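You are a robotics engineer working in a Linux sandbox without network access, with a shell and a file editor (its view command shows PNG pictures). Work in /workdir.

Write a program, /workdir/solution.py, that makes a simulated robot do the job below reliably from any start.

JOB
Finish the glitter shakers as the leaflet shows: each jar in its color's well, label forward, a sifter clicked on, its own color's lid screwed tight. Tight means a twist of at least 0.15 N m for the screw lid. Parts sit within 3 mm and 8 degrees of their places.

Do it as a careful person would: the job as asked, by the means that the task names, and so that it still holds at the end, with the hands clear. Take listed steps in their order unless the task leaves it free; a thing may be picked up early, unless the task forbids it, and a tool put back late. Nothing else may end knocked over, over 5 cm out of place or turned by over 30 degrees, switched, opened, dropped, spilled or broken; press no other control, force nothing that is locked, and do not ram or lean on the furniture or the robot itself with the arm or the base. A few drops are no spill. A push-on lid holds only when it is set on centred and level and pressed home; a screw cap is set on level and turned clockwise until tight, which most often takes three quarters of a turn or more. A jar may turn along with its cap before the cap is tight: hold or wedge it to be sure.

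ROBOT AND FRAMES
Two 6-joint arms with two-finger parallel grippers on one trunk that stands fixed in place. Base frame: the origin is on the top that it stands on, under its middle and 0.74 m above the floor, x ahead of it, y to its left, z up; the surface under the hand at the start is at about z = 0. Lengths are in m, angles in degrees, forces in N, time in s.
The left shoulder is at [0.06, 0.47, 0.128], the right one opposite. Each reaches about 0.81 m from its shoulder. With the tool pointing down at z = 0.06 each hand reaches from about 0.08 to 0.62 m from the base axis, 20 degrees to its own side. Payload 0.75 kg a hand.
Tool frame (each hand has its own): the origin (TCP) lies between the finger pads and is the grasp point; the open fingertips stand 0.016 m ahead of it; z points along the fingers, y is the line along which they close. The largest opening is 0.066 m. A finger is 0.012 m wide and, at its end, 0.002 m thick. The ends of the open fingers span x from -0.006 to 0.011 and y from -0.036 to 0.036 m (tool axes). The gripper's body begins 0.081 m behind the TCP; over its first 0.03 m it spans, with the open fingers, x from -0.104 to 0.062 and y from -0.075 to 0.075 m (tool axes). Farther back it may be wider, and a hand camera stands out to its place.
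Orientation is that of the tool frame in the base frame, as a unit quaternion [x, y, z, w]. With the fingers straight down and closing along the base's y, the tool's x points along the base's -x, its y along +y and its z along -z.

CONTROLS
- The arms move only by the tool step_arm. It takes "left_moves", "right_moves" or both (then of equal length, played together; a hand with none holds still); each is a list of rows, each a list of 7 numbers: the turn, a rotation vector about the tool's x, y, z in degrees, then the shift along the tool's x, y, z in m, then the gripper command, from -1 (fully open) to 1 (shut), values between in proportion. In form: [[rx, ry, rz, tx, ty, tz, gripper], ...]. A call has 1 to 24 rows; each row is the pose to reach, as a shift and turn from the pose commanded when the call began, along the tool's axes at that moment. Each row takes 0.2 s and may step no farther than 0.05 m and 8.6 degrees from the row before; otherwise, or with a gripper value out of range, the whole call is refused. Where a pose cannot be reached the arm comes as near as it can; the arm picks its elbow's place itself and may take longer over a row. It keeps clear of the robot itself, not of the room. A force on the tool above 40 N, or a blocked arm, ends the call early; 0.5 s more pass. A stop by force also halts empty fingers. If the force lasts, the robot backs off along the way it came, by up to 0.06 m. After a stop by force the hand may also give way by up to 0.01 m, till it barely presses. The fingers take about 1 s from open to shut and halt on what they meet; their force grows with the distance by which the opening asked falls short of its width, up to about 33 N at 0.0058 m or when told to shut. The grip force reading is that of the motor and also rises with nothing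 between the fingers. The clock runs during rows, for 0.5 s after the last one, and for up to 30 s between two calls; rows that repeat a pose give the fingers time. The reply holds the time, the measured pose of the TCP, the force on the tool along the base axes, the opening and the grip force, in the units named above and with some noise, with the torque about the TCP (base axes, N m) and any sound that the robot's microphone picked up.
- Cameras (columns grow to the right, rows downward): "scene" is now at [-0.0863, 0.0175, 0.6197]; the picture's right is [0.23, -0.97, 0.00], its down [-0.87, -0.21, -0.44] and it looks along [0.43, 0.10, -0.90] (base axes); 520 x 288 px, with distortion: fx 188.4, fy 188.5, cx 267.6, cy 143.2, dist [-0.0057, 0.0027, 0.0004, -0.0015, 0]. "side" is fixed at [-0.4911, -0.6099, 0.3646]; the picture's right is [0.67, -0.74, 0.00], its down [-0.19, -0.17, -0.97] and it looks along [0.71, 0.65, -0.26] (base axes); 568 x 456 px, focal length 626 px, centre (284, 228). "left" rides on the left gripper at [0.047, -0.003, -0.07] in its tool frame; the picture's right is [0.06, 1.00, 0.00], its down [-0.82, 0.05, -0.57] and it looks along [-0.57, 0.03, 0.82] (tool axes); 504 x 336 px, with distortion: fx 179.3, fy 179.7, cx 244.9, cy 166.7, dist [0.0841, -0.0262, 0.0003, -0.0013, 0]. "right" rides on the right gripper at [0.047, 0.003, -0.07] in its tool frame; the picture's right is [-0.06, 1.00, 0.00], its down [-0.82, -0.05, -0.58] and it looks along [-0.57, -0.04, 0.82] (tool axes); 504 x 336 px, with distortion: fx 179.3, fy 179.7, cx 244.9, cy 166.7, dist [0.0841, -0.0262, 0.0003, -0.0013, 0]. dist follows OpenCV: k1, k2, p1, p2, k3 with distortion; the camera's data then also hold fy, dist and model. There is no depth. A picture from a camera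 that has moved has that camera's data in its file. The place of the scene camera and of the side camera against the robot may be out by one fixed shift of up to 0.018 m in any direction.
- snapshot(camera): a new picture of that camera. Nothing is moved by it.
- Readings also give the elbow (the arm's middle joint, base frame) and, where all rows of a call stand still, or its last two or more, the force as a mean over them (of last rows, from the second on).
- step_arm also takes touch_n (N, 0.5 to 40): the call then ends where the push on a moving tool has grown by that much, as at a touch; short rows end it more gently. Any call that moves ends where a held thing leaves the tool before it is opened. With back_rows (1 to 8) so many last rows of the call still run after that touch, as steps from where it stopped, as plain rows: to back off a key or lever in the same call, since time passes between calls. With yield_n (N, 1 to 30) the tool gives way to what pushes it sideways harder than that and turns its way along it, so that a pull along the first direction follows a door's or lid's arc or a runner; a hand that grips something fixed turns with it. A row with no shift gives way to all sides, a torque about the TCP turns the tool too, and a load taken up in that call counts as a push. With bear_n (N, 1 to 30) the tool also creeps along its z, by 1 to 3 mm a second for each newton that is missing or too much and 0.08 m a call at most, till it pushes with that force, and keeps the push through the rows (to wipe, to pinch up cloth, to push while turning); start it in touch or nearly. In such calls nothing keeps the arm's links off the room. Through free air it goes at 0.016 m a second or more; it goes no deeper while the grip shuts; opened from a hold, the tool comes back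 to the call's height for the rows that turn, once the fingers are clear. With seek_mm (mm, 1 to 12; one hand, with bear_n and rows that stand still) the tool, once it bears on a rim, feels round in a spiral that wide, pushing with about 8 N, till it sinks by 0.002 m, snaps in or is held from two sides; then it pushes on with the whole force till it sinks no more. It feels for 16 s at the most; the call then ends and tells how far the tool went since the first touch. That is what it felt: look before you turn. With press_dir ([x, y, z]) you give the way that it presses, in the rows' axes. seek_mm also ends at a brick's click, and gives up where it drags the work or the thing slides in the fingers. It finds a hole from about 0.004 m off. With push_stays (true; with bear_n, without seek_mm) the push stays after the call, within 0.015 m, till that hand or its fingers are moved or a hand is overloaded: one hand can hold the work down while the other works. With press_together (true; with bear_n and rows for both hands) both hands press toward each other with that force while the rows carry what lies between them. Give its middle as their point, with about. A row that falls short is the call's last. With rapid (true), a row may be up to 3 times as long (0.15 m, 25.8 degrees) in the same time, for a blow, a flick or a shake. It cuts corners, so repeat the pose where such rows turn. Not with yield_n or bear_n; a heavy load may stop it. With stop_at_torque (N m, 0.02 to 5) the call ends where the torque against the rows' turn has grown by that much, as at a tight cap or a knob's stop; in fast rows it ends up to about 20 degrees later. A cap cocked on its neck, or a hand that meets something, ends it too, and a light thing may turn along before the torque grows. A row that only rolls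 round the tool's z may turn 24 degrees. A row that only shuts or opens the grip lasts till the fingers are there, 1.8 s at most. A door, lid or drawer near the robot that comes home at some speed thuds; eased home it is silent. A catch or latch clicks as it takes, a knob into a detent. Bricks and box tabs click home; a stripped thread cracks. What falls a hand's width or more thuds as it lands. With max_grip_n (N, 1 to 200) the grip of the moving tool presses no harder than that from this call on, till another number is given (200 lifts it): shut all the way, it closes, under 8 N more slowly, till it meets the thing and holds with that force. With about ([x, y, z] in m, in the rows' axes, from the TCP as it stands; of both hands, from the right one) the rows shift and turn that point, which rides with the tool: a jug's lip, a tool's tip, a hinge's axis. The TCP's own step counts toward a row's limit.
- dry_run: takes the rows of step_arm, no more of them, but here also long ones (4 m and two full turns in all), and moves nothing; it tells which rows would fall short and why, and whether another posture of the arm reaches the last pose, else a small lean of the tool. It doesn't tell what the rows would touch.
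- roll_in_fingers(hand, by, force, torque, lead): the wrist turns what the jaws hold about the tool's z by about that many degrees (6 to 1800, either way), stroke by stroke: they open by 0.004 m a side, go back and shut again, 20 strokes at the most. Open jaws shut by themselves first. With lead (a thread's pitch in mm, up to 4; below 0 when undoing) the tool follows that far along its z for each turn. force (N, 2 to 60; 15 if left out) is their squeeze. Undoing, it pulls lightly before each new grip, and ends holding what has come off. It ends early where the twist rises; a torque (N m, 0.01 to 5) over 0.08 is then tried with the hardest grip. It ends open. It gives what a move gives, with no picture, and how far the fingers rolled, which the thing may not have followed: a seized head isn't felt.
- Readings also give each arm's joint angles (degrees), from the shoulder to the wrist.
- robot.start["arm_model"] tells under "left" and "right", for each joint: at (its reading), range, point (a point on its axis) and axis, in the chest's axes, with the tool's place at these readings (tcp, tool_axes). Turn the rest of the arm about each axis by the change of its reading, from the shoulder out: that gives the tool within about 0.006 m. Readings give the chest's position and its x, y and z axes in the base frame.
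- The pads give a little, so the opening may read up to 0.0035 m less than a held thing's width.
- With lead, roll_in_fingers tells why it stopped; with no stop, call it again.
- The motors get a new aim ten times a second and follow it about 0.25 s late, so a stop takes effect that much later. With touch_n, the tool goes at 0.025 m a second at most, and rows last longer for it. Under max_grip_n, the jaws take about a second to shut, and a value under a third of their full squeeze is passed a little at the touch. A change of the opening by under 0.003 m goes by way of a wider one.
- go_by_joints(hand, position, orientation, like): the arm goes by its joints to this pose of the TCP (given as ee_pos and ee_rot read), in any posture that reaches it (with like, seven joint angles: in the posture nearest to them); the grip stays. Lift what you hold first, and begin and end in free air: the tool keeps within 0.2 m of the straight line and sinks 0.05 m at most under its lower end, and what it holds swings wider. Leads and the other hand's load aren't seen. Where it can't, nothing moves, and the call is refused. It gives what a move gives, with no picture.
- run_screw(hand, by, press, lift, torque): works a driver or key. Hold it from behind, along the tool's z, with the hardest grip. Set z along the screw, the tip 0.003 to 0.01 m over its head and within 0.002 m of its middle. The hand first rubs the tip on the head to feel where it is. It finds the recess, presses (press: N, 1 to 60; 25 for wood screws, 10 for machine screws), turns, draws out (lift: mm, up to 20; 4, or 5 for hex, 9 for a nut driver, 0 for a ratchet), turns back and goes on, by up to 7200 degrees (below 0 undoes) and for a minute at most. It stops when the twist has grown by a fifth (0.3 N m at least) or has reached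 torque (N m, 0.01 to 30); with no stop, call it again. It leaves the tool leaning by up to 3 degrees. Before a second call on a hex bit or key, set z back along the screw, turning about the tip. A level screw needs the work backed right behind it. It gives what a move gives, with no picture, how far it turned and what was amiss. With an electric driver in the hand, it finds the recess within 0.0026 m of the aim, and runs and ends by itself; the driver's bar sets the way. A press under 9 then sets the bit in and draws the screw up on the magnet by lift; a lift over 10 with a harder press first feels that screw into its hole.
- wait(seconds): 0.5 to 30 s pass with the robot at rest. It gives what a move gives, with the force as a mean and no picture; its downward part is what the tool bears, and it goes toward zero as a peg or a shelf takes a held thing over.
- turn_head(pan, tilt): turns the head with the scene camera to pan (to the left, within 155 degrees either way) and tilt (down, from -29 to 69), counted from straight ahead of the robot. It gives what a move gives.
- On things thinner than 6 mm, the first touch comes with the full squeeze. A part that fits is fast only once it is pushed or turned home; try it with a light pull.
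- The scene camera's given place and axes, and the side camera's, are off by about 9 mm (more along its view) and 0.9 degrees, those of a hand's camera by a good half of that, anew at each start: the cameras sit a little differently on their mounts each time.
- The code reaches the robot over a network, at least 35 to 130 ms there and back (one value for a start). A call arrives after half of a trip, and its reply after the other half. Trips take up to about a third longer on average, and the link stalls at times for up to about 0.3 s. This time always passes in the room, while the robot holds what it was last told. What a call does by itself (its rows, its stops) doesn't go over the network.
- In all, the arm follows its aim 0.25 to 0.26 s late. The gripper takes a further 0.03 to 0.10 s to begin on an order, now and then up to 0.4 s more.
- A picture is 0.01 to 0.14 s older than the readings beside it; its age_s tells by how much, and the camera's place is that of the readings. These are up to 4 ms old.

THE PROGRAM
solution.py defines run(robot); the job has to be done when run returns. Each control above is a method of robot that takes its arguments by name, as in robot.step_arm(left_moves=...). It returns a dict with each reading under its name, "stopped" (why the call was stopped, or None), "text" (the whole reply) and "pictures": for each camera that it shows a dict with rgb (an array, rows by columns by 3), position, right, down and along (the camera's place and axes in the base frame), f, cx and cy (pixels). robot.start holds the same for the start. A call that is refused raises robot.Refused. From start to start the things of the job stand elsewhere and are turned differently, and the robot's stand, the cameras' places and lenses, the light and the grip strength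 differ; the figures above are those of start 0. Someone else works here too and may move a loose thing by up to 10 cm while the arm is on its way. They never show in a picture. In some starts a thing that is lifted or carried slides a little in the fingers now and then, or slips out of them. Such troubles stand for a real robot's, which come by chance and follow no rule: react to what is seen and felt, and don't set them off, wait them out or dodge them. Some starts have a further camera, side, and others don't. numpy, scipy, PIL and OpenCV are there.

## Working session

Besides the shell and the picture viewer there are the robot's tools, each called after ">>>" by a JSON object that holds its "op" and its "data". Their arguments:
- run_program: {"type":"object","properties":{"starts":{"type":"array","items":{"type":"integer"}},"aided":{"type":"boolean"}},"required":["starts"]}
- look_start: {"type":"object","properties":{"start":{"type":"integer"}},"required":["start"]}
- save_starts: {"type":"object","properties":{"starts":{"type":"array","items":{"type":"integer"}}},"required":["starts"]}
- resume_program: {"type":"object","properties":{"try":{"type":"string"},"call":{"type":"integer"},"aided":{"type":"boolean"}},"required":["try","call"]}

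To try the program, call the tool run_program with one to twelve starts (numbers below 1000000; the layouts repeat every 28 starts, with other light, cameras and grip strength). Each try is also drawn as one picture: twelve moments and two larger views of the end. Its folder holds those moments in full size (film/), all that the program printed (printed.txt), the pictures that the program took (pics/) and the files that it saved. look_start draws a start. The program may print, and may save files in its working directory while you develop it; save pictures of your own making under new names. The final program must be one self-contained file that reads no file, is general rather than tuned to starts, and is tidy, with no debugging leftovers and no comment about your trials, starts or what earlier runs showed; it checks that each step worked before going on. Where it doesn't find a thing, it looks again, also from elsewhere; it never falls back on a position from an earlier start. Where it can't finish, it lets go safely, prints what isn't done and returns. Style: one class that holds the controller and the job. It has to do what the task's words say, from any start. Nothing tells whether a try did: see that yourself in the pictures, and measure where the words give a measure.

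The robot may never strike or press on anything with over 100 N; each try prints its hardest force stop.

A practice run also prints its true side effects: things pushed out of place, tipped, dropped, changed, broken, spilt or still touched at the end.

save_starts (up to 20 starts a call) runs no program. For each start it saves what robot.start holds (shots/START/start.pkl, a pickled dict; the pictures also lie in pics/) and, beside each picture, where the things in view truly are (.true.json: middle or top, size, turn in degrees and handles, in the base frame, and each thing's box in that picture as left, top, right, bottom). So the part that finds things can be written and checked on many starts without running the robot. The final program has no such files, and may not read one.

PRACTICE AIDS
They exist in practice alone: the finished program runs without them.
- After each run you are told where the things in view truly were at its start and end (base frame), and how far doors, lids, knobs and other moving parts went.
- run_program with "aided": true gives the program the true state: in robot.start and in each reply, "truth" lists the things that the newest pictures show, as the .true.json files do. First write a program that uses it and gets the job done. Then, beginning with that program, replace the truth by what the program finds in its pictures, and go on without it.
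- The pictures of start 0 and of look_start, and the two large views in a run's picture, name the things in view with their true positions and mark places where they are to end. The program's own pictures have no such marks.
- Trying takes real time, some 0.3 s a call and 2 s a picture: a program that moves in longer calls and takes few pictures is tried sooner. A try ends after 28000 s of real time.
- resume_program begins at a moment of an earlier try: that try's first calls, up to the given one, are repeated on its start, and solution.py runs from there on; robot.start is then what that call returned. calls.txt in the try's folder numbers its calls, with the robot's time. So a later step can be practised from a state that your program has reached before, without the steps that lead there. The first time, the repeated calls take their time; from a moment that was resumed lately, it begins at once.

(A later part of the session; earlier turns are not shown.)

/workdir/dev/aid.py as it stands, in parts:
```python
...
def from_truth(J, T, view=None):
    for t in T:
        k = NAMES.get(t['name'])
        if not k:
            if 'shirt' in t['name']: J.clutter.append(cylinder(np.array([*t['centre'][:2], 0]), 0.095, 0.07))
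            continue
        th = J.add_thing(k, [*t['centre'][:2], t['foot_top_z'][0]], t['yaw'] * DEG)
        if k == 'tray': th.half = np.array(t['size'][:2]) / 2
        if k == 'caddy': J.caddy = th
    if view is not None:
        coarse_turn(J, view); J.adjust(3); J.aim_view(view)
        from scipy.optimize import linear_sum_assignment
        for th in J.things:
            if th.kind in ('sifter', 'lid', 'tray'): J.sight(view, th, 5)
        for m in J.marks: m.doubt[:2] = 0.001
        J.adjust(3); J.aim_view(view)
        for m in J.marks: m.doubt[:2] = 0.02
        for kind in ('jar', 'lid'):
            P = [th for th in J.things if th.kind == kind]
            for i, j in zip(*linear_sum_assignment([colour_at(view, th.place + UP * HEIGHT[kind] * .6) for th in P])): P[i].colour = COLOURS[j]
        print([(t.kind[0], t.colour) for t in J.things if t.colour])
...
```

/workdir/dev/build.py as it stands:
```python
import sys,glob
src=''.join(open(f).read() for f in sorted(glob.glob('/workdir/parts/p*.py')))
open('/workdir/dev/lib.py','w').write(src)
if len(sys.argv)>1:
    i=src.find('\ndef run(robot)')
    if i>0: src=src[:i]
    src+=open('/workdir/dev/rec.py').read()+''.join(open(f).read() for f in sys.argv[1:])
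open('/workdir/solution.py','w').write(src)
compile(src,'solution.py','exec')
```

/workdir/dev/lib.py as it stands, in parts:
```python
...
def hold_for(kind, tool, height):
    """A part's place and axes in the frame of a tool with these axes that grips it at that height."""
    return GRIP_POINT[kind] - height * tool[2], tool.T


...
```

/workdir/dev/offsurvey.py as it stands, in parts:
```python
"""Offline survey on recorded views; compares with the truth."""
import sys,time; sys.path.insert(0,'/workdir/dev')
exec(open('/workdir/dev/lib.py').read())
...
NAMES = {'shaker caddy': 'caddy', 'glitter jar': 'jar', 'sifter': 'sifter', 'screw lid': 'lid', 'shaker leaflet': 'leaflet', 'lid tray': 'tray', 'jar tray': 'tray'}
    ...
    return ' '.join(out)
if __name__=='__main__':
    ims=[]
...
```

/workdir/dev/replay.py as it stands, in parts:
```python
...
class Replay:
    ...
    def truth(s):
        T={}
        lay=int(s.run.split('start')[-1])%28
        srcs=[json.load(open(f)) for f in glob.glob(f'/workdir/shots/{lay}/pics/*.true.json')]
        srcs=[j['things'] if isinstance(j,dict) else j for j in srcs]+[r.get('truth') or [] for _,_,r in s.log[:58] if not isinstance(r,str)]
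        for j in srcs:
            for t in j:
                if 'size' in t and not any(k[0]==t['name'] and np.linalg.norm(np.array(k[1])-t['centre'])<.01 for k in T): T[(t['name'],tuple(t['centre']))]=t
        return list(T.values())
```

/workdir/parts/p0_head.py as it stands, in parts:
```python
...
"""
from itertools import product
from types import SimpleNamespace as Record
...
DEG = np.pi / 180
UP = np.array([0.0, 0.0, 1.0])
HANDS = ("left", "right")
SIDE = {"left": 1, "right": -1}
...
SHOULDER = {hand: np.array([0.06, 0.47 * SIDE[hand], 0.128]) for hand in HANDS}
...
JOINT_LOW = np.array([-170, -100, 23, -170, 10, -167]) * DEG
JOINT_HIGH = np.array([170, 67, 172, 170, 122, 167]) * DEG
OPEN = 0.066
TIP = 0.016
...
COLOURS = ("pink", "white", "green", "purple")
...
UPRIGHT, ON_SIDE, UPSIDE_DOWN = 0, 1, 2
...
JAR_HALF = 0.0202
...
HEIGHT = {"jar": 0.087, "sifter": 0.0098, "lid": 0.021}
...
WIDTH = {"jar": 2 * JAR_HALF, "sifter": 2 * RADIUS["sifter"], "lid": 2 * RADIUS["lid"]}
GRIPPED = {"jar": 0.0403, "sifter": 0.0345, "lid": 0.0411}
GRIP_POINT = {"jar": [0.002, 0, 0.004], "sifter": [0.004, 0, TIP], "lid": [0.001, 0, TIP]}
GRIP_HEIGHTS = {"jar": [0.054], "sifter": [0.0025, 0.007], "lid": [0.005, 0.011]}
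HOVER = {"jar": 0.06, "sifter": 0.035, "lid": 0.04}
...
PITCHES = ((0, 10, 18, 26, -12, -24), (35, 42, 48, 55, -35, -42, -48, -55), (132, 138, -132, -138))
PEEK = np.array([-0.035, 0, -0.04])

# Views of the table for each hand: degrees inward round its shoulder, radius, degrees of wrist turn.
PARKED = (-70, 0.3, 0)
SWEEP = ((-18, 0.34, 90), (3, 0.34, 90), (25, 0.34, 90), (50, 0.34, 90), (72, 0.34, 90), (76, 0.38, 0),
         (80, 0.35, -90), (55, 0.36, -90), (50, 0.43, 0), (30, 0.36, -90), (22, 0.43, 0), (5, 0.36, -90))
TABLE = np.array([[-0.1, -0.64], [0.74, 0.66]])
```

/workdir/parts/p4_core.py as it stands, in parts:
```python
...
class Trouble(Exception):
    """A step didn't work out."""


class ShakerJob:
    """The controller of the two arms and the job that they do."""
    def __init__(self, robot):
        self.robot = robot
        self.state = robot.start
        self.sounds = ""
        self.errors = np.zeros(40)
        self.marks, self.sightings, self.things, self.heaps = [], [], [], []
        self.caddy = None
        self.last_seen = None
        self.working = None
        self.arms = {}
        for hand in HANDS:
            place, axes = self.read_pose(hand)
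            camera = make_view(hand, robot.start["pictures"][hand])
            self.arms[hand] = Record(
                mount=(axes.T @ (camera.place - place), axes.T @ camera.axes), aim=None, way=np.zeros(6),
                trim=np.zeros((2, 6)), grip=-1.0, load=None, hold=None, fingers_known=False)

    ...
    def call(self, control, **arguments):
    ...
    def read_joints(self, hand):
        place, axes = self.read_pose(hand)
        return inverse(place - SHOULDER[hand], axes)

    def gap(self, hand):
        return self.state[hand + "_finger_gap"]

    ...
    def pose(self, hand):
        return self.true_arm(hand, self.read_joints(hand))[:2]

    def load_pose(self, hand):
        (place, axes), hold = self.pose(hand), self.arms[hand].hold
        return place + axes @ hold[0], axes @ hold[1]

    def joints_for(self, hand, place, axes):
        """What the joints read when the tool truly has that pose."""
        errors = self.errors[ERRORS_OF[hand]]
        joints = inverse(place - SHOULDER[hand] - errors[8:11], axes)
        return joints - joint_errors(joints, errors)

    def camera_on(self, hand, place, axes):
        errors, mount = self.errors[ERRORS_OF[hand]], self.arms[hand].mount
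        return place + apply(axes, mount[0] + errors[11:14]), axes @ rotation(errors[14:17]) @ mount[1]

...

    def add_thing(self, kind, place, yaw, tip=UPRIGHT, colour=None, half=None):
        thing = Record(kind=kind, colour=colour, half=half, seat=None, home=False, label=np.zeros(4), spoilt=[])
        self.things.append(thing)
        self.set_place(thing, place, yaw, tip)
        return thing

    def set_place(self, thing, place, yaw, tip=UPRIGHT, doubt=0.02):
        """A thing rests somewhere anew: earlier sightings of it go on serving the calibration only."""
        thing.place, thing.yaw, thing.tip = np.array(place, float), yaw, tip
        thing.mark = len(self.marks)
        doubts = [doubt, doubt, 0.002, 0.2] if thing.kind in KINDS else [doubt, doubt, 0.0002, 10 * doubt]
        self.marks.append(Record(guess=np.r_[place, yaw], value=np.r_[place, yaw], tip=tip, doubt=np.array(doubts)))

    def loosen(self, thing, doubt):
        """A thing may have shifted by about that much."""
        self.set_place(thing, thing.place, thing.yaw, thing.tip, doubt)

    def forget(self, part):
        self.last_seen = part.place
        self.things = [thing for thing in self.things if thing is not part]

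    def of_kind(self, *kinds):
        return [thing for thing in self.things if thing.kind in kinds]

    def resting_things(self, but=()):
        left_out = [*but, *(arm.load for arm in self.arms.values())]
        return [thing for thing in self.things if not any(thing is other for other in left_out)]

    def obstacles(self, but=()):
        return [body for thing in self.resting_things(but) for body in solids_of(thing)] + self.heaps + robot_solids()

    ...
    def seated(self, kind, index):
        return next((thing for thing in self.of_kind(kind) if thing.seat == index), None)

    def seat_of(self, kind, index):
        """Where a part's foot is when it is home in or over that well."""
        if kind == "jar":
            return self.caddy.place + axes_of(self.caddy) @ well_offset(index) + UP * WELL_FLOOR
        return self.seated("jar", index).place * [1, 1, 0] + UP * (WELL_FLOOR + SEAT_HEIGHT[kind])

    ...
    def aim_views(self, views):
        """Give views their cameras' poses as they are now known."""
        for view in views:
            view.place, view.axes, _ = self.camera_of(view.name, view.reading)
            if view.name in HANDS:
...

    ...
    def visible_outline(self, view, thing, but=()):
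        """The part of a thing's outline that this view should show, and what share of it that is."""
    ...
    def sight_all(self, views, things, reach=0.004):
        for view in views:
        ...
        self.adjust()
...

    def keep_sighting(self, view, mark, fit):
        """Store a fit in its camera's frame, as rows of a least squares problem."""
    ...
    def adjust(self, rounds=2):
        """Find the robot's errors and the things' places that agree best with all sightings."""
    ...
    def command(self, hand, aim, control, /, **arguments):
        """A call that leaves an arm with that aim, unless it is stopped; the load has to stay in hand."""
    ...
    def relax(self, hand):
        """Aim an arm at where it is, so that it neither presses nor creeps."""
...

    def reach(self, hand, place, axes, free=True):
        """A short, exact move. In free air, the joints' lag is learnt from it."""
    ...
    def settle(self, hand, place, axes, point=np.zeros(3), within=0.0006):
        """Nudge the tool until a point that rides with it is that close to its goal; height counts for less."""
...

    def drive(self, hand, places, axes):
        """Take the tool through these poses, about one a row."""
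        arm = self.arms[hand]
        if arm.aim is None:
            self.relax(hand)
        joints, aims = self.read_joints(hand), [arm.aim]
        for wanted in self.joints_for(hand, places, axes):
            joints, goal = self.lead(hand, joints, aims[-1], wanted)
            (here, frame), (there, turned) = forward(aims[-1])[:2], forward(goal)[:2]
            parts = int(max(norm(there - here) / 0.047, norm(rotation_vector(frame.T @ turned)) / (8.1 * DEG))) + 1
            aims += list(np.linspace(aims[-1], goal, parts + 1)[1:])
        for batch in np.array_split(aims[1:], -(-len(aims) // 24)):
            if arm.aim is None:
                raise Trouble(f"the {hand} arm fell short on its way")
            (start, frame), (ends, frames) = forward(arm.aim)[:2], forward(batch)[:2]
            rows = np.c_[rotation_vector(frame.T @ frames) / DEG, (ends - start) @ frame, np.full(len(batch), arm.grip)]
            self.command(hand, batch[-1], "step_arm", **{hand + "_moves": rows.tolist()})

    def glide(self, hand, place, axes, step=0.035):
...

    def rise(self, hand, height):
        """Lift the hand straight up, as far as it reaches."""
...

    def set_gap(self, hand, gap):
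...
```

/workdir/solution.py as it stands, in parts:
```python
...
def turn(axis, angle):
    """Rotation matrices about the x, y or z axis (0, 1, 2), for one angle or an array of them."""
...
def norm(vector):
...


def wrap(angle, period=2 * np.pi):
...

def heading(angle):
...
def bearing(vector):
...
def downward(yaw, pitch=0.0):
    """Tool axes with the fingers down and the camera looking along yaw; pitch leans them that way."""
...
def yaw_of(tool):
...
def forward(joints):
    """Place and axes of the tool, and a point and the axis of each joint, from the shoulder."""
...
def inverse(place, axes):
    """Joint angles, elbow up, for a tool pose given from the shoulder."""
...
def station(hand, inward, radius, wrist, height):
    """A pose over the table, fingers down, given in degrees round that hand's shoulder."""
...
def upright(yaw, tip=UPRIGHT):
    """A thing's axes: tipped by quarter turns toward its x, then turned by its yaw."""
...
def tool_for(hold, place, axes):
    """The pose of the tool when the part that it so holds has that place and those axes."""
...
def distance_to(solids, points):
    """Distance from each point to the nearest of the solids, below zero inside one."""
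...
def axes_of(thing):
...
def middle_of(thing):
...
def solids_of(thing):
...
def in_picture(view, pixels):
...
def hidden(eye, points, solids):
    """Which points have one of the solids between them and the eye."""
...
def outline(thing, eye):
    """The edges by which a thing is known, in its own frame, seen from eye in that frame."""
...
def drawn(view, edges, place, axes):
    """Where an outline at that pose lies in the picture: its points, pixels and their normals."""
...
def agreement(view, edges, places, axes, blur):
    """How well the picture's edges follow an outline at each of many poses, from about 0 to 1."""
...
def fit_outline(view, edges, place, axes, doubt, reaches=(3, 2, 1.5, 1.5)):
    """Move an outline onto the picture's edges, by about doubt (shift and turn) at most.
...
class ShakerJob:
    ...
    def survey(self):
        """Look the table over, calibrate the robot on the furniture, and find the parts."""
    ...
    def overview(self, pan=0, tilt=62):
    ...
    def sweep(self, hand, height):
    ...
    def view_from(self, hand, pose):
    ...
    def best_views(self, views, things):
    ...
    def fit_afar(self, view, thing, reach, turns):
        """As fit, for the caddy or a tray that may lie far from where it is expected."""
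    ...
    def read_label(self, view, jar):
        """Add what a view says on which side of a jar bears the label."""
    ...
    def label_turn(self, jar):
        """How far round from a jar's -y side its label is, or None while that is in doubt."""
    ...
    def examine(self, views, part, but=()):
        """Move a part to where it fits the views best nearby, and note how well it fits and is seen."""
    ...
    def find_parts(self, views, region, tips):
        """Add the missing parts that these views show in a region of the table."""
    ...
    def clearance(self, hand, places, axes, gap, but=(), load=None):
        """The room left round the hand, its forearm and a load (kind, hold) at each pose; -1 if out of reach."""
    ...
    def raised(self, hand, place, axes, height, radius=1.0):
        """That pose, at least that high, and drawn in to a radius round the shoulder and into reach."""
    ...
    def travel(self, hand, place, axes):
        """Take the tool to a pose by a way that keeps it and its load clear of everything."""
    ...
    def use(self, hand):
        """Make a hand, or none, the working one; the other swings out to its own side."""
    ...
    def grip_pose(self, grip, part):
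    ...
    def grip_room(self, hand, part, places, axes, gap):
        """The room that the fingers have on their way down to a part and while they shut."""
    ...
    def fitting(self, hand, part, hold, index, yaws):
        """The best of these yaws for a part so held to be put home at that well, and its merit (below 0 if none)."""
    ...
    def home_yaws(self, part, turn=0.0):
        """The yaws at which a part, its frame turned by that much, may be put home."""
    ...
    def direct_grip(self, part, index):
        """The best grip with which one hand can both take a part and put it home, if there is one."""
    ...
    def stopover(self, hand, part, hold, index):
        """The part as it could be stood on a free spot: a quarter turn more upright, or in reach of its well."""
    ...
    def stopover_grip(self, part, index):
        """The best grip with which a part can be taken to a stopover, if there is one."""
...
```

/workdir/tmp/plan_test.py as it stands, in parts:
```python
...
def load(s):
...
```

View /workdir/tmp/a.png

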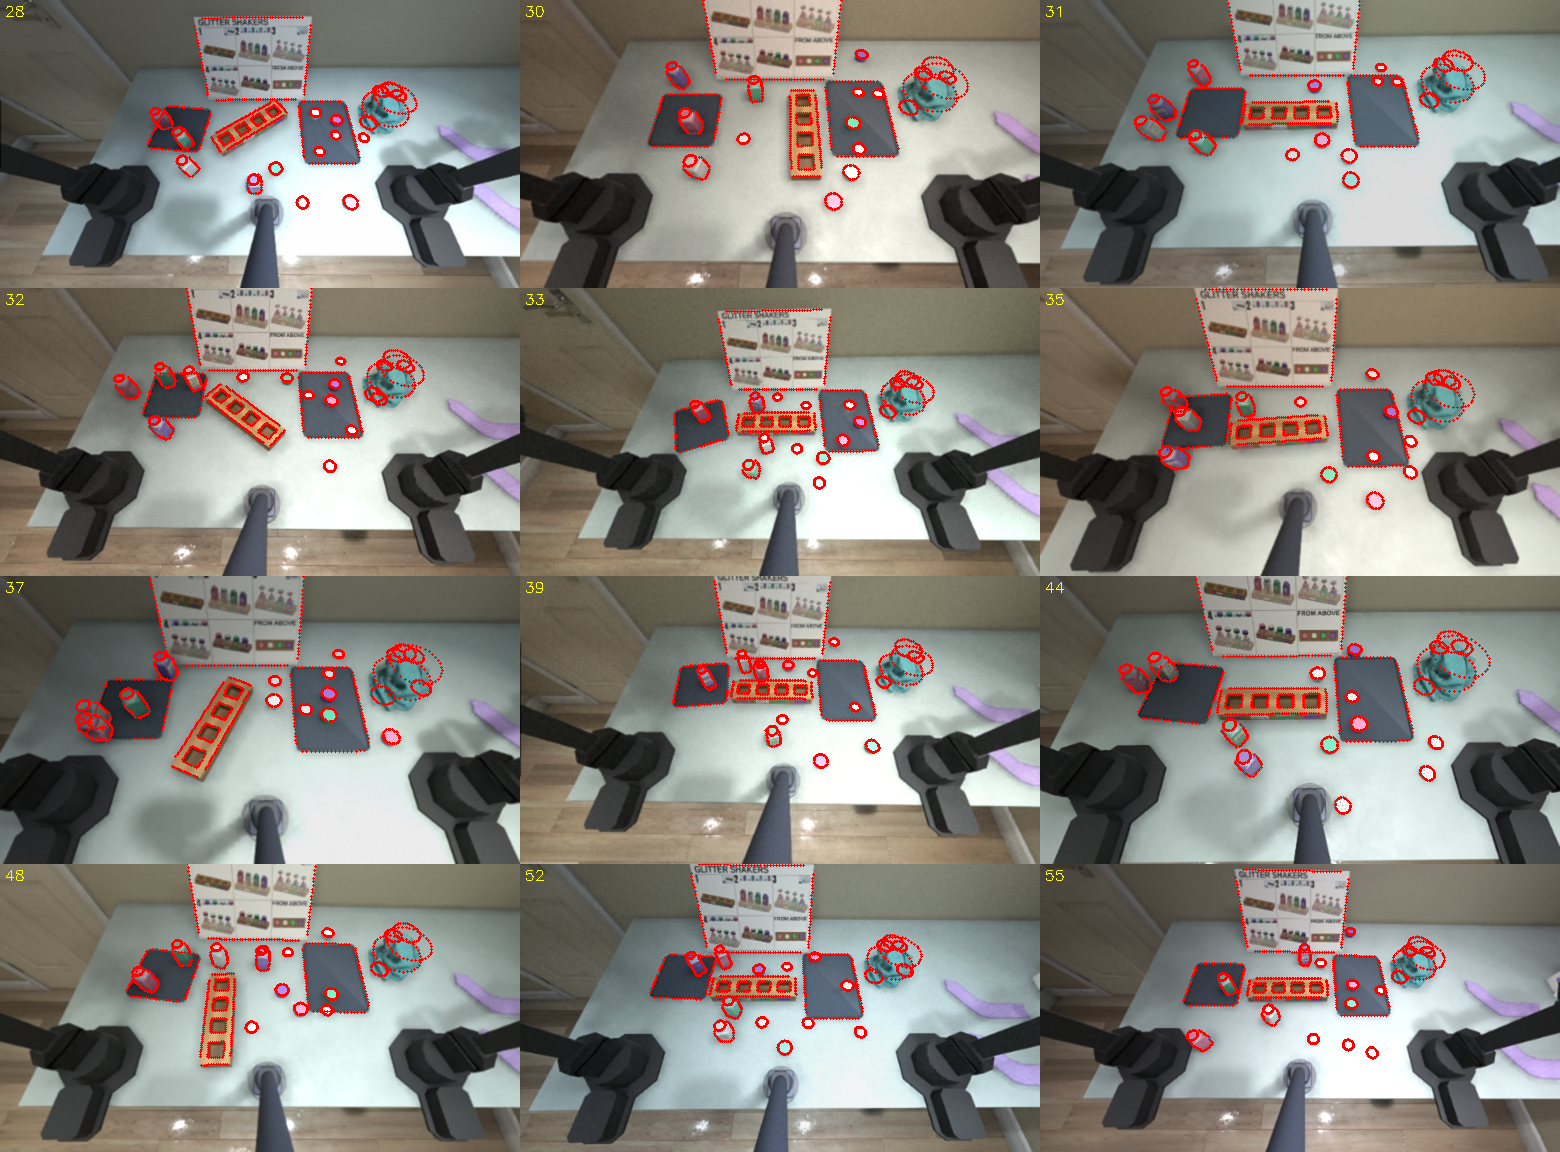

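```bash
cd /workdir && cat > parts/p7_look.py <<'E'

    # -- Looking closely, and looking again ----------------------------------------------------

    def locate(self, view, thing, reach):
        """Fix anew where a thing is, from a close view; False if that doesn't show it within reach."""
        fit = self.fit(view, thing, reach)
        if not fit or fit.share < 0.6:
            return False
        doubt = 0.0015 + norm((fit.place - thing.place)[:2])
        self.keep_sighting(view, thing.mark, fit)
        self.adjust()
        self.loosen(thing, doubt)
        self.keep_sighting(view, thing.mark, fit)
        self.adjust()
        self.aim_views([view])
        return True

    def see_load(self, view):
        """Measure how the carried part lies in the fingers: it may slide and pitch between them."""
        arm, (place, axes) = self.arms[view.name], view.tool
        local = Record(**{**vars(view), "place": (view.place - place) @ axes, "axes": axes.T @ view.axes})
        shape, (foot, frame) = Record(kind=arm.load.kind, tip=ON_SIDE), arm.hold
        pinch = np.array(GRIP_POINT[shape.kind])
        slides = np.array([[x, 0, z] for x in np.arange(-8, 9) for z in np.arange(-4, 13)]) / 1000
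        starts = []
        for pitch in np.arange(-18, 19, 3):
            lean = turn(1, pitch * DEG)
            feet, leaning = pinch + lean @ (foot - pinch) + slides, lean @ frame
            merit = agreement(local, outline(shape, (local.place - feet.mean(0)) @ leaning), feet, leaning, 1.0)
            merit -= 0.003 * abs(pitch) + 8 * norm(slides)
            starts.append((merit.max(), feet[merit.argmax()], leaning))
        _, foot, frame = max(starts, key=lambda start: start[0])
        edges = outline(shape, (local.place - foot) @ frame)
        edges = edges[in_picture(local, drawn(local, edges, foot, frame)[1])]
        if len(edges) > 14:
            fit = fit_outline(local, edges, foot, frame, [0.002, 0.0004, 0.002, 0.3 * DEG, 1.5 * DEG, 0.3 * DEG])
            if fit.share > 0.5:
                arm.hold = fit.place, fit.axes

    def look_for_label(self, jar):
        """Look at a jar's sides until it is clear which one bears the label."""
        jar.inspected = True
        yaws = jar.yaw + np.pi / 2 + np.tile(np.arange(12) * np.pi / 6, 2)
        places = jar.place + UP * 0.135 - heading(yaws) * np.repeat([0.1, 0.05], 12)[:, None]
        poses = [(hand, place, axes) for hand in HANDS for place, axes in zip(places, downward(yaws))
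                 if self.clearance(hand, place, axes, self.gap(hand)) > 0.015]
        outward = heading(jar.yaw + np.arange(-1, 3) * np.pi / 2)
        patches = jar.place + outward * JAR_HALF + UP * np.array([0.0175, 0.05])[:, None, None]

        def gain(pose):
            eye = self.camera_on(*pose)[0]
            facing = ((eye - patches[1]) * outward).sum(1) / norm(eye - patches[1])
            seen = ~hidden(eye, patches, self.obstacles([jar, *self.of_kind("tray")])).any(0)
            doubtful = jar.label > jar.label.max() - 0.36
            return np.clip(facing - 0.2, 0, 0.2) @ (seen & doubtful) - 0.05 * norm(pose[1] - self.pose(pose[0])[0])

        for _ in range(4):
            poses.sort(key=gain)
            if self.label_turn(jar) is not None or not poses or gain(poses[-1]) < 0:
                break
            hand, *pose = poses.pop()
            view = self.view_from(hand, pose)
            if not self.locate(view, jar, 0.012):
                raise Trouble(f"the {jar.colour} jar isn't where it was", jar.place)
            self.read_label(view, jar)

    def look_round(self, spot):
        """Look at the table round a spot from several sides and bring the model up to date."""
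        hand = min(HANDS, key=lambda hand: (not self.arms[hand].load, norm(spot - SHOULDER[hand])))
        arm, out = self.arms[hand], spot - SHOULDER[hand]
        inward, radius = -SIDE[hand] * bearing(out) / DEG, norm(out[:2])
        poses = [station(hand, inward + aside, np.clip(radius + farther, 0.2, 0.44), wrist, 0.19)
                 for aside, farther, wrist in ((0, 0.05, 160), (-8, 0, 90), (0, -0.05, 0), (8, 0, -90))]
        views = [self.view_from(hand, pose) for pose in poses
                 if self.clearance(hand, *pose, OPEN, load=arm.load and (arm.load.kind, arm.hold)) > 0.01]
        self.take_stock(views, np.clip(spot[:2] + np.array([[-0.2], [0.2]]), *TABLE))

    def search(self):
        """Look the whole table over again, from another height each time."""
        self.searches += 1
        views = [self.overview()]
        for hand in HANDS:
            views += self.sweep(hand, (0.22, 0.18, 0.15)[self.searches % 3])
        self.take_stock(views, TABLE)

    def take_stock(self, views, region):
        """Check the model against new views: what has moved is found again, what has gone is forgotten."""
        if not views:
            return
        for thing in self.of_kind("caddy", "tray"):
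            self.check_furniture([view for view, _ in self.best_views(views, [thing])[:2]], thing)
        for part in self.loose_parts():
            trial = self.examine(views, Record(**vars(part)), [part])
            if trial.seen > 0.5 and trial.merit < 0.9:
                self.forget(part)
            elif trial.merit > 1:
                self.set_place(part, trial.place, part.yaw + wrap(trial.yaw - part.yaw, np.pi / 2), part.tip, 0.005)
        self.sight_all(views, self.loose_parts())
        self.find_parts(views, region, [UPRIGHT, ON_SIDE])

    def check_furniture(self, views, thing):
        """Find the caddy or a tray again; what sits in the caddy goes with it."""
        views = [view for view in views if self.visible_outline(view, thing)[1] > 0.15]
        if not any(self.locate(view, thing, 0.01) for view in views):
            for fit in filter(None, (self.fit_afar(view, thing, 0.12, np.arange(-40, 41, 2)) for view in views)):
                self.set_place(thing, fit.place * [1, 1, 0], bearing(fit.axes[:, 0]), doubt=0.005)
        if thing is self.caddy:
            for part in [part for kind in KINDS for part in self.of_kind(kind) if part.seat is not None]:
                self.set_place(part, self.seat_of(part.kind, part.seat), self.home_yaws(part)[0], doubt=0.002)
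E
cat > parts/p8_steps.py <<'E'

    # -- Handling the parts --------------------------------------------------------------------

    def lower(self, hand, place, axes, heights):
        """Bring the tool down to these heights over a pose until it is held up; gives its height then."""
        for height in heights:
            self.reach(hand, place + UP * height, axes, free=False)
            left = self.pose(hand)[0][2] - place[2]
            if left > height + 0.004:
                break
        return left

    def shut_on(self, hand, kind):
        """Shut the fingers; True if they then hold something of that kind's width."""
        self.relax(hand)
        self.set_gap(hand, 0)
        return -0.003 < self.gap(hand) - GRIPPED[kind] < 0.0015

    def take(self, part, grip):
        """Pick a part up, unless a close look shows that this grip no longer suits."""
        hand, arm, hover = grip.hand, self.arms[grip.hand], HOVER[part.kind]
        self.set_gap(hand, grip.gap)
        place, axes = self.grip_pose(grip, part)
        view = self.view_from(hand, (place + UP * hover, axes))
        if not self.locate(view, part, 0.016):
            raise Trouble(f"the {part.kind} isn't where it was", part.place)
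        for thing in self.of_kind("tray") + self.loose_parts():
            if thing is not part and distance_to(solids_of(thing), middle_of(part)) < 0.04:
                self.locate(view, thing, 0.005)
        place, axes = self.grip_pose(grip, part)
        if self.grip_room(hand, part, place, axes, grip.gap) < 0:
            return
        self.settle(hand, place + UP * hover * 0.8, axes, within=0.001)
        part.spoilt.append((axes[:, 1], grip.height))
        if self.lower(hand, place, axes, [hover * 0.35, 0.001]) > 0.0045:
            raise Trouble(f"the fingers met something on their way down to the {part.kind}", part.place)
        self.settle(hand, place, axes, within=0.0005)
        here, frame = self.pose(hand)
        if not self.shut_on(hand, part.kind):
            self.set_gap(hand, grip.gap)
            raise Trouble(f"the fingers didn't get a good hold of the {part.kind}", part.place)
        arm.load, arm.hold = part, ((part.place - here) @ frame * [1, 0, 1], grip.hold[1])
        part.label, part.spoilt = np.roll(part.label, -round(grip.turn / (np.pi / 2))), []
        self.rise(hand, 0.015)

    def release(self, hand, place, yaw, tip=UPRIGHT, seat=None):
        arm, part = self.arms[hand], self.arms[hand].load
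        self.relax(hand)
        arm.load, part.seat, part.inspected = None, seat, False
        self.set_place(part, place, yaw, tip, 0.003)
        self.set_gap(hand, WIDTH[part.kind] + 0.009)

    def stand(self, hand, stood):
        """Set the carried part down as planned."""
        arm = self.arms[hand]
        self.see_load(self.view_from(hand, tool_for(arm.hold, stood.place + UP * 0.025, axes_of(stood))))
        if self.lower(hand, *tool_for(arm.hold, stood.place, axes_of(stood)), [0.01, -0.002]) > 0.005:
            raise Trouble(f"something is in the way of the {stood.kind}", stood.place)
        self.release(hand, stood.place, stood.yaw, stood.tip)
        self.rise(hand, HOVER[stood.kind])

    def insert(self, hand, index, yaw):
        """Lower the carried jar into its well. If it stands on the rim, it is lifted and tried a little aside."""
        arm, jar = self.arms[hand], self.arms[hand].load
        for aside in RETRIES:
            view = self.view_from(hand, tool_for(arm.hold, self.seat_of("jar", index) + UP * 0.043, upright(yaw)))
            self.see_load(view)
            if not self.locate(view, self.caddy, 0.006):
                raise Trouble("the caddy isn't where it was", self.caddy.place)
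            seat, yaw = self.seat_of("jar", index), self.home_yaws(jar)[0]
            place, axes = tool_for(arm.hold, seat, upright(yaw))
            place += axes @ aside
            self.settle(hand, place + UP * 0.034, axes, arm.hold[0])
            if self.lower(hand, place, axes, [0.021, 0.008, -0.002]) < 0.004:
                self.release(hand, seat, yaw, seat=index)
                jar.home = True
                return self.rise(hand, HOVER["jar"])
        raise Trouble(f"the {jar.colour} jar won't go into its well", self.caddy.place)

    def line_up(self, hand, index, yaw, aside):
        """Bring the carried cap just over what it goes on, by sight; gives the tool's pose where they meet."""
        arm = self.arms[hand]
        under = self.seated(KINDS[KINDS.index(arm.load.kind) - 1], index)
        place, axes = tool_for(arm.hold, self.seat_of(arm.load.kind, index), upright(yaw))
        view = self.view_from(hand, (place + axes @ PEEK, axes))
        self.see_load(view)
        if not self.locate(view, under, 0.016):
            raise Trouble(f"the {COLOURS[index]} jar isn't where it was", under.place)
        place, axes = tool_for(arm.hold, under.place + UP * HEIGHT[under.kind], upright(yaw))
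        place += axes @ aside
        self.glide(hand, place + UP * 0.016, axes, 0.015)
        self.settle(hand, place + UP * 0.005, axes, arm.hold[0])
        return place, axes

    def click_on(self, hand, index, yaw):
        """Press the carried sifter onto a jar until it snaps."""
        sifter = self.arms[hand].load
        for aside in RETRIES:
            place, axes = self.line_up(hand, index, yaw, aside)
            self.sounds = ""
            for depth in np.arange(0.003, 0.025, 0.003):
                snapped = "snap" in self.sounds
                left = self.lower(hand, place, axes, [-depth])
                if snapped or left + depth > 0.012:
                    break
            if "snap" in self.sounds:
                self.release(hand, self.seat_of("sifter", index), yaw, seat=index)
                sifter.home = True
                return self.rise(hand, HOVER["sifter"])
        raise Trouble(f"the sifter won't click onto the {COLOURS[index]} jar", self.caddy.place)

    def set_on(self, hand, index, yaw):
        """Set the carried lid on its jar's neck."""
        for aside in RETRIES:
            place, axes = self.line_up(hand, index, yaw, aside)
            if self.lower(hand, place, axes, [-0.005, -0.011, -0.017]) < -0.011:
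                return self.release(hand, self.load_pose(hand)[0], yaw, seat=index)
        raise Trouble(f"the {COLOURS[index]} lid won't go onto its jar", self.caddy.place)

    def roll(self, hand, angle, pace, sink=0.0, **stop):
        """Roll the wrist alone, in steps of about that pace, while the tool sinks by that much."""
        arm = self.arms[hand]
        share = np.linspace(0, 1, int(abs(angle) / pace) + 2)[1:]
        rows = np.outer(share, [0, 0, angle / DEG, 0, 0, sink, 0]) + np.eye(7)[6] * arm.grip
        place, axes = forward(arm.aim)[:2]
        aim = inverse(place + axes[:, 2] * sink, axes @ turn(2, angle))
        arm.way[5] = np.sign(angle)
        return self.command(hand, aim, "step_arm", **{hand + "_moves": rows.tolist()}, **stop)

    def wrist_range(self, hand, lid):
        """How far the wrist can roll back and on from where it is, with the fingers round a lid."""
        place, axes = self.pose(hand)
        now = self.read_joints(hand)[5]
        stack = [thing for thing in self.things if thing.seat == lid.seat]
        ends = []
        for end in (JOINT_LOW[5] + 3 * DEG, JOINT_HIGH[5] - 3 * DEG):
            angles = np.linspace(0, end - now, 30)
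            room = self.clearance(hand, np.tile(place, (30, 1)), axes @ turn(2, angles), WIDTH["lid"] + 0.009, stack)
            ends.append(angles[max(np.argmax(np.r_[room < min(0.005, room[0]), True]) - 1, 0)])
        return ends

    def screw(self, hand, lid):
        """Screw a lid down, stroke by stroke, with the open fingers round it. The square well holds the jar."""
        for _ in range(8):
            back, on = self.wrist_range(hand, lid)
            self.roll(hand, back, 23 * DEG)
            yaw = yaw_of(self.pose(hand)[1])
            place, axes = lid.place + UP * (TIP + GRIP_HEIGHTS["lid"][0]), downward(yaw)
            self.settle(hand, place, axes)
            if not self.shut_on(hand, "lid"):
                raise Trouble(f"the fingers didn't get a good hold of the {lid.colour} lid", lid.place)
            start = self.pose(hand)[0]
            self.reach(hand, start - UP * 0.003, axes, free=False)
            parts = int((on - back) / (92 * DEG)) + 1
            for _ in range(parts):
                angle = (on - back) / parts
                stopped = self.roll(hand, angle, 4 * DEG, 0.003 * angle / (2 * np.pi), stop_at_torque=0.25)["stopped"]
                if stopped:
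                    break
            self.relax(hand)
            self.set_place(lid, lid.place + UP * (self.pose(hand)[0] - start)[2], lid.yaw, doubt=0.002)
            self.set_gap(hand, WIDTH["lid"] + 0.009)
            if stopped:
                lid.home = True
                return self.rise(hand, HOVER["lid"])
        raise Trouble(f"the {lid.colour} lid doesn't get tight", lid.place)
E
cat > parts/p9_job.py <<'E'

    # -- The job -------------------------------------------------------------------------------

    def is_home(self, kind, index):
        return any(part.seat == index and part.home for part in self.of_kind(kind))

    def open_tasks(self):
        """The first kind of part that is still to be put home somewhere, and at which wells."""
        for stage, kind in enumerate(KINDS):
            wells = [index for index in range(4) if not self.is_home(kind, index) and self.tries[kind, index] < 20
                     and (stage == 0 or self.is_home(KINDS[stage - 1], index))]
            if wells:
                return kind, wells
        return None

    def fetch(self, kind, wells):
        """Get a part for one of these wells into a hand; the least troublesome goes first."""
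        choices = [(part, index) for index in wells for part in self.loose_parts()
                   if part.kind == kind and part.colour in (None, COLOURS[index])]
        if not choices:
            self.tries.update({(kind, index): 7 for index in wells})
            return self.search()
        fewest = min(len(part.spoilt) + self.tries[kind, index] // 6 for part, index in choices)
        choices = [(part, index) for part, index in choices if len(part.spoilt) + self.tries[kind, index] // 6 == fewest]
        for part, _ in choices:
            if kind == "jar" and part.tip == UPRIGHT and self.label_turn(part) is None and not part.inspected:
                return self.look_for_label(part)
        direct = [(self.direct_grip(part, index), part, index) for part, index in choices if self.is_ready(part)]
        best = max((choice for choice in direct if choice[0]), default=None,
                   key=lambda choice: choice[0].merit + 0.01 * (choice[0].hand == self.working))
        others = ((self.stopover_grip(part, index), part, index) for part, index in choices)
        grip, part, self.errand = best or next((choice for choice in others if choice[0]), (None, *choices[0]))
        self.tries[kind, self.errand] += 1 if grip else 6
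        if not grip:
            raise Trouble(f"no hand can get at the {kind}", part.place)
        self.take(part, grip)

    def is_ready(self, part):
        return part.tip == UPRIGHT and (part.kind != "jar" or self.label_turn(part) is not None)

    def deliver(self, hand, index):
        """Put the carried part home if the hand can; else set it down for a better grip."""
        part, hold = self.arms[hand].load, self.arms[hand].hold
        self.tries[part.kind, index] += 1
        yaw, merit = self.fitting(hand, part, hold, index, self.home_yaws(part))
        if merit < 0 or not self.is_ready(part) or hold[1][2, 2] > -np.cos(8 * DEG) or self.tries[part.kind, index] % 5 == 0:
            self.put_down(hand, index)
        elif part.kind == "jar":
            self.insert(hand, index, yaw)
        elif part.kind == "sifter":
            self.click_on(hand, index, yaw)
        else:
            self.set_on(hand, index, yaw)
            self.screw(hand, part)

    def put_down(self, hand, index):
        arm = self.arms[hand]
        stood = self.stopover(hand, arm.load, arm.hold, index)
        if not stood:
            raise Trouble(f"there is no room to set the {arm.load.kind} down", self.caddy.place)
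        self.stand(hand, stood)

    def recover(self, trouble):
        """Get the working hand clear of what it was at, and see how things stand now."""
        hand = self.working
        if hand is None:
            return
        arm, spot = self.arms[hand], self.pose(hand)[0] if trouble.spot is None else trouble.spot
        self.call("wait", seconds=1)
        if arm.load and self.gap(hand) < GRIPPED[arm.load.kind] / 2:
            self.forget(arm.load)
            arm.load = None
        if not arm.load:
            self.relax(hand)
            self.set_gap(hand, max(self.gap(hand), 0.052))
        self.rise(hand, np.clip(0.13 - self.pose(hand)[0][2], 0.02, 0.06))
        if not arm.load:
            self.set_gap(hand, OPEN)
        self.look_round(spot)

    def work(self):
        self.survey()
        trouble = None
        for _ in range(120):
            try:
                if trouble:
                    trouble, last = None, trouble
                    self.recover(last)
                if self.working and self.arms[self.working].load:
                    self.deliver(self.working, self.errand)
                elif self.open_tasks():
                    self.fetch(*self.open_tasks())
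                else:
                    break
            except Trouble as new:
                print(f"Trying again, as {new}.")
                trouble = new

    def finish(self):
        """Leave the hands empty and clear of the work, and tell what isn't done."""
        try:
            if self.working and self.arms[self.working].load:
                self.put_down(self.working, self.errand)
            self.use(None)
        except Trouble as trouble:
            print(f"A hand isn't clear, as {trouble}.")
        undone = [f"the {COLOURS[index]} jar's {kind}" if kind != "jar" else f"the {COLOURS[index]} jar"
                  for kind in KINDS for index in range(4) if not self.is_home(kind, index)]
        print("Not in place: " + ", ".join(undone) + "." if undone else "All four shakers are finished.")


def run(robot):
    job = ShakerJob(robot)
    try:
        job.work()
    except Trouble as trouble:
        print(f"Giving up, as {trouble}.")
    job.finish()
E
python3 - <<'E'
p='/workdir/parts/p0_head.py'; s=open(p).read()
s=s.replace('from itertools','from collections import Counter\nfrom itertools')
s=s.replace('''PEEK = np.array([-0.035, 0, -0.04])
''','''PEEK = np.array([-0.035, 0, -0.04])

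# Where a part is tried, in the tool's axes from where it seems to belong, until it goes home.
RETRIES = np.array([[0, 0, 0], [0, 0, 0], [1.5, 0, 0], [-1.5, 0, 0], [0, 1.5, 0], [0, -1.5, 0], [3, 0, 0], [-3, 0, 0]]) / 1000
''')
open(p,'w').write(s)
p='/workdir/parts/p4_core.py'; s=open(p).read()
s=s.replace('''    """A step didn't work out."""
''','''    """A step didn't work out; spot tells where a new look may help."""

    def __init__(self, reason, spot=None):
        super().__init__(reason)
        self.spot = spot
''')
s=s.replace('''        self.last_seen = None
        self.working = None
''','''        self.working = None
        self.errand = None
        self.tries = Counter()
        self.searches = 0
''')
s=s.replace('''        self.last_seen = part.place
''','')
s=s.replace('''        thing = Record(kind=kind, colour=colour, half=half, seat=None, home=False, label=np.zeros(4), spoilt=[])''','''        thing = Record(kind=kind, colour=None, half=half, seat=None, home=False, label=np.zeros(4), inspected=False,
                       spoilt=[])''')
s=s.replace("tip=UPRIGHT, colour=None, half=None):","tip=UPRIGHT, half=None):")
s=s.replace('''    def obstacles(self, but=()):''','''    def loose_parts(self):
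        return [thing for thing in self.resting_things() if thing.kind in KINDS and thing.seat is None]

    def obstacles(self, but=()):''')
open(p,'w').write(s)
E
python3 dev/build.py && wc -l solution.py
cat > dev/plantest.py <<'E'
"""Plan the whole job on the true layouts, without a robot."""
import sys,time; sys.path.insert(0,'/workdir/dev')
exec(open('/workdir/dev/offsurvey.py').read().split("if __name__")[0])
def truth(lay):
    T={}
    for f in glob.glob(f'/workdir/shots/{lay}/pics/*.true.json'):
        for t in json.load(open(f))['things']: T[(t['name'],tuple(t['centre']))]=t
    return list(T.values())
class Dummy:
    def __init__(s,lay): s.start=pickle.load(open(f'/workdir/shots/{lay}/start.pkl','rb'))
def model(lay):
    J=ShakerJob(Dummy(lay)); n={'jar':0,'lid':0}
    for t in truth(lay):
        k=NAMES.get(t['name'])
        if not k: continue
        th=J.add_thing(k,[*t['centre'][:2],t['foot_top_z'][0]],t['yaw']*DEG,half=np.array(t['size'][:2])/2)
        if k=='caddy': J.caddy=th
        if k in n: th.colour=COLOURS[(n[k]+lay)%4]; n[k]+=1; th.label[0]=1
    J.heaps=pickle.load(open('/workdir/tmp/sv30.pkl','rb'))[0]['heaps']
    P={h:station(h,*PARKED,.25) for h in HANDS}; J.pose=lambda h:P[h]; G={h:OPEN for h in HANDS}; J.gap=lambda h:G[h]; J.log=[]
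    def drive(h,p,a): P[h]=(p[-1],a[-1])
    J.drive=drive
    fw=J.find_way
    def find_way(h,a,b):
        r=fw(h,a,b)
        if r[1]>0: J.log.append('[lack %.0f room %.0f]'%(r[1]*1e3,r[2]*1e3))
        return r
    J.find_way=find_way
    def take(part,g):
        h=g.hand; G[h]=g.gap; p,a=J.grip_pose(g,part); J.travel(h,p+UP*HOVER[part.kind],a); P[h]=(p+UP*.015,a); G[h]=GRIPPED[part.kind]
        room=J.grip_room(h,part,p,a,g.gap); pitch=np.arccos(-a[2,2].clip(-1,1))/DEG
        J.log.append(h[0]+part.kind[0].upper()+('^' if g.height!=GRIP_HEIGHTS[part.kind][0] else '')+('(p%.0f)'%pitch if pitch>1 else '')+('(r%.1f)'%(room*1e3) if room<.003 else ''))
        arm=J.arms[h]; arm.load=part; arm.hold=g.hold; part.label=np.roll(part.label,-round(g.turn/(np.pi/2)))
    def put(h,place,yaw,tip,seat,up):
        arm=J.arms[h]; part=arm.load; p,a=tool_for(arm.hold,place,upright(yaw,tip))
        J.travel(h,p+(UP*up if up else a@PEEK),a); arm.load=None; part.seat=seat; part.home=seat is not None; J.set_place(part,place,yaw,tip); G[h]=WIDTH[part.kind]+.009
        P[h]=(p,a)
        if part.kind=='lid' and seat is not None:
            J.read_joints=lambda h:J.joints_for(h,*P[h]); r=np.diff(J.wrist_range(h,part))[0]/DEG
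            if r<320: J.log.append('{%.0f}'%r)
        P[h]=J.raised(h,p,a,p[2]+HOVER[part.kind])
    J.take=take; J.stand=lambda h,s:(put(h,s.place,s.yaw,s.tip,None,.025),J.log.append('>'))
    J.insert=lambda h,i,y:put(h,J.seat_of('jar',i),y,0,i,.043); J.click_on=lambda h,i,y:put(h,J.seat_of('sifter',i),y,0,i,0); J.set_on=lambda h,i,y:put(h,J.seat_of('lid',i),y,0,i,0)
    J.screw=lambda *a:None; J.survey=lambda:None; J.search=lambda:J.log.append('SEARCH'); J.recover=lambda t:None
    return J
if __name__=='__main__':
    for lay in map(int,sys.argv[1:]):
        t0=time.process_time(); J=model(lay); J.work(); J.use(None)
        print(lay,len(J.things),'%.0fs'%(time.process_time()-t0),sum(t.home for t in J.things),' '.join(J.log),flush=True)
E
export OMP_NUM_THREADS=1 OPENBLAS_NUM_THREADS=1
(python3 dev/plantest.py $(seq 0 13) > tmp/o1.txt 2>&1 &) ; python3 dev/plantest.py $(seq 14 27) > tmp/o2.txt 2>&1; sleep 10; cat tmp/o1.txt tmp/o2.txt | uniq -c | cut -c5-220 | head -60
```

```text
1800 solution.py
  1 0 16 7s 12 lJ lJ lJ rJ rS lS rS > lS rS > lS lL rL rL > lL rL > lL
  1 1 16 4s 12 lJ lJ lJ lJ lS rS rS rS > lS lL lL rL rL
  1 2 16 5s 12 lJ lJ lJ > rJ lJ > rJ rS rS rS lS > rS rL rL rL rL(p10) > rL
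  1 3 16 8s 12 lJ lJ lJ lJ > rJ rS lS rS > lS rS > lS lL rL rL > lL rL(p10) > lL
  1 4 16 6s 12 lJ lJ lJ lJ rS rS rS > lS rS > lS lL rL rL > lL rL > lL
  1 5 15 4s 12 lJ lJ lJ lJ [lack 1 room 15] lS lS rS rS rL rL rL > lL rL > lL
  1 6 15 4s 12 rJ lJ lJ lJ > rJ rS rS rS rS(p12) > lS rL rL rL(r2.0) rL > lL
  1 7 15 4s 12 lJ lJ lJ lJ lS rS rS rS > lS lL rL rL rL > lL
  1 8 16 6s 12 lJ lJ lJ lJ > rJ rS rS rS > lS rS(p26) > lS rL rL rL > lL rL > lL
  1 9 16 11s 12 lJ lJ lJ lJ rS > lS rS > lS rS > lS rS > lS > lS lL rL > lL rL > lL rL > lL
  1 10 16 9s 12 lJ lJ lJ lJ lS rS > lS rS > lS rS(p10) > lS lL rL > lL rL > lL rL > lL
  1 11 16 6s 12 lJ lJ lJ lJ > rJ rS rS lS lS rL rL(p12) > lL rL > lL rL(p10) > rL
  1 12 16 6s 12 lJ lJ lJ lJ(r2.8) lS lS rS rS > lS rL rL > lL rL > lL rL > lL
  1 13 15 8s 12 lJ lJ lJ lJ lS rS(p12) > lS rS > lS rS > lS lL rL > lL rL > lL rL > lL
  1 14 16 6s 12 lJ lJ lJ(r0.8) lJ > rJ rS rS lS rS > lS rL rL rL > lL rL > lL
  1 15 16 7s 12 lJ lJ lJ lJ > rJ rS rS rS > lS rS > lS rL rL rL > lL rL > lL
  1 16 16 9s 12 lJ lJ lJ lJ rS rS > lS rS(p12) > lS rS > lS lL rL(r1.0) rL > lL rL > lL
  4 Trying again, as no hand can get at the lid.
  1 17 16 6s 11 lJ lJ rJ lJ > rJ rS rS rS rS(p12) > lS rL rL rL > lL
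  1 18 16 9s 12 lJ lJ lJ lJ lS rS > lS rS > lS rS > lS lL rL > lL rL > lL rL > lL
  1 19 15 4s 12 lJ lJ lJ lJ lS rS rS rS^(r0.9) > lS lL lL lL rL
  1 20 16 8s 12 lJ lJ lJ lJ lS lS(p10) > lS rS > lS rS > lS lL rL > lL rL > lL rL > lL
  1 21 16 8s 12 lJ lJ lJ lJ lS lS rS > lS rS > lS lL rL > lL rL > lL rL > lL
  1 22 16 6s 12 lJ lJ lJ lJ lS lS rS rS > lS lL rL rL > lL rL > lL
  1 23 15 7s 12 lJ lJ lJ lJ lS rS > lS rS > lS rS > lS lL rL > lL rL > lL rL > lL
  1 24 16 6s 12 lJ lJ lJ lJ lS lS rS rS > lS lL lL rL(p10) > lL rL > lL
  4 Trying again, as no hand can get at the lid.
  1 25 16 7s 11 lJ lJ lJ > rJ lJ > rJ rS rS rS rS(p10) > lS rL rL rL > lL
  1 26 16 6s 12 lJ lJ lJ(p18) > rJ lJ > rJ rS rS rS lS rL rL rL rL > lL
  1 27 15 7s 12 lJ lJ rJ(p26) > rJ lJ > rJ rS rS lS rS > lS rL rL > lL rL > lL rL(p24) > rL
```

```bash
cd /workdir && wc -l parts/*; cat > tmp/t5.py <<'E'
exec(open('/workdir/dev/plantest.py').read().split("if __name__")[0])
for lay in (17,25,27):
    J=model(lay); L=J.of_kind('leaflet')[0]; print(lay,'leaflet',L.place,L.yaw/DEG)
    for part in J.of_kind('lid'):
        r=norm((part.place-SHOULDER['right'])[:2])
        if r>.58:
            print(' lid',part.place*1000,r)
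            for pitch in (10,18,26,32,38,45,-12,-24,-32,-40):
                hold=hold_for('lid',downward(0,pitch*DEG),.005+.005*abs(np.sin(pitch*DEG))); yaws=np.arange(72)*5*DEG
                p,a=tool_for(hold,part.place,upright(yaws)); room=J.grip_room('right',part,p,a,.051); c=J.clearance('right',p,a,.051,[part])
                print('   ',pitch,[(round(y/DEG),round(x*1e3),round(z*1e3)) for y,x,z in zip(yaws,room,c) if z>-.5][::2])
E
python3 tmp/t5.py
```

```text
   86 parts/p0_head.py
  244 parts/p1_geom.py
  254 parts/p2_vision.py
  113 parts/p3_find.py
  361 parts/p4_core.py
  177 parts/p5_survey.py
  172 parts/p6_plan.py
  109 parts/p7_look.py
  166 parts/p8_steps.py
  118 parts/p9_job.py
 1800 totalTraceback (most recent call last):
  File "/workdir/tmp/t5.py", line 1, in <module>
    exec(open('/workdir/dev/plantest.py').read().split("if __name__")[0])
    ~~~~^^^^^^^^^^^^^^^^^^^^^^^^^^^^^^^^^^^^^^^^^^^^^^^^^^^^^^^^^^^^^^^^^
  File "<string>", line 3
    exec(open('/workdir/dev/offsurvey.py').read().split("
                                                        ^
SyntaxError: unterminated string literal (detected at line 3)
```

```bash
cd /workdir && sed -i "1s/.*/import sys; sys.path.insert(0,'dev'); from plantest import */" tmp/t5.py && python3 tmp/t5.py | cut -c1-260
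```

```text
17 leaflet [ 0.62 -0.06  0.  ] -90.0
25 leaflet [ 0.62 -0.09  0.  ] -90.0
27 leaflet [0.63 0.04 0.  ] -90.0
 lid [ 654. -226.    0.] 0.6421619733369456
    10 []
    18 [(0, -25, -25), (10, -17, -16), (20, -16, -6), (30, -9, -7), (40, -8, -8), (50, -12, -12), (60, -1000, -15), (340, -1000, -29), (350, -28, -28)]
    26 [(0, -23, -23), (10, -19, -12), (20, -11, -11), (30, -1, -1), (40, 5, 5), (50, 3, 3), (60, 2, 2), (70, 2, 2), (80, -1000, 2), (330, -35, -35), (340, -31, -31), (350, -21, -20)]
    32 [(0, -22, -18), (10, -17, -17), (20, -7, -7), (30, 5, 5), (40, 15, 15), (50, 15, 15), (60, 15, 15), (70, 16, 16), (80, 17, 17), (320, -1000, -42), (330, -32, -32), (340, -20, -20), (350, -23, -18)]
    38 [(0, -22, -18), (10, -15, -15), (20, -2, -2), (30, 11, 11), (40, 23, 24), (50, 25, 25), (60, 25, 25), (70, 25, 25), (80, 25, 25), (320, -36, -36), (330, -24, -24), (340, -22, -19), (350, -22, -22)]
    45 [(0, -21, -21), (10, -11, -11), (20, 4, 4), (30, 17, 19), (40, 25, 25), (50, 25, 25), (60, 25, 25), (70, 25, 25), (80, 25, 25), (320, -28, -28), (330, -24, -24), (340, -23, -20), (350, -21, -21)]
    -12 []
    -24 [(150, -1000, -34), (160, -33, -33), (170, -22, -22), (180, -22, -22), (190, -20, -13), (220, 8, 8), (230, 19, 19), (240, 25, 25), (250, 25, 25)]
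    -32 [(140, -1000, -43), (150, -31, -31), (160, -20, -20), (170, -22, -19), (180, -23, -17), (190, -17, -17), (210, 6, 6), (220, 18, 18), (230, 25, 25), (240, 25, 25), (250, 25, 25), (260, 25, 25)]
    -40 [(140, -32, -32), (150, -24, -24), (160, -22, -19), (170, -23, -22), (180, -21, -21), (190, -14, -14), (210, 15, 15), (220, 21, 21), (230, 21, 21), (240, 21, 21), (250, 21, 21), (260, 21, 21)]
```

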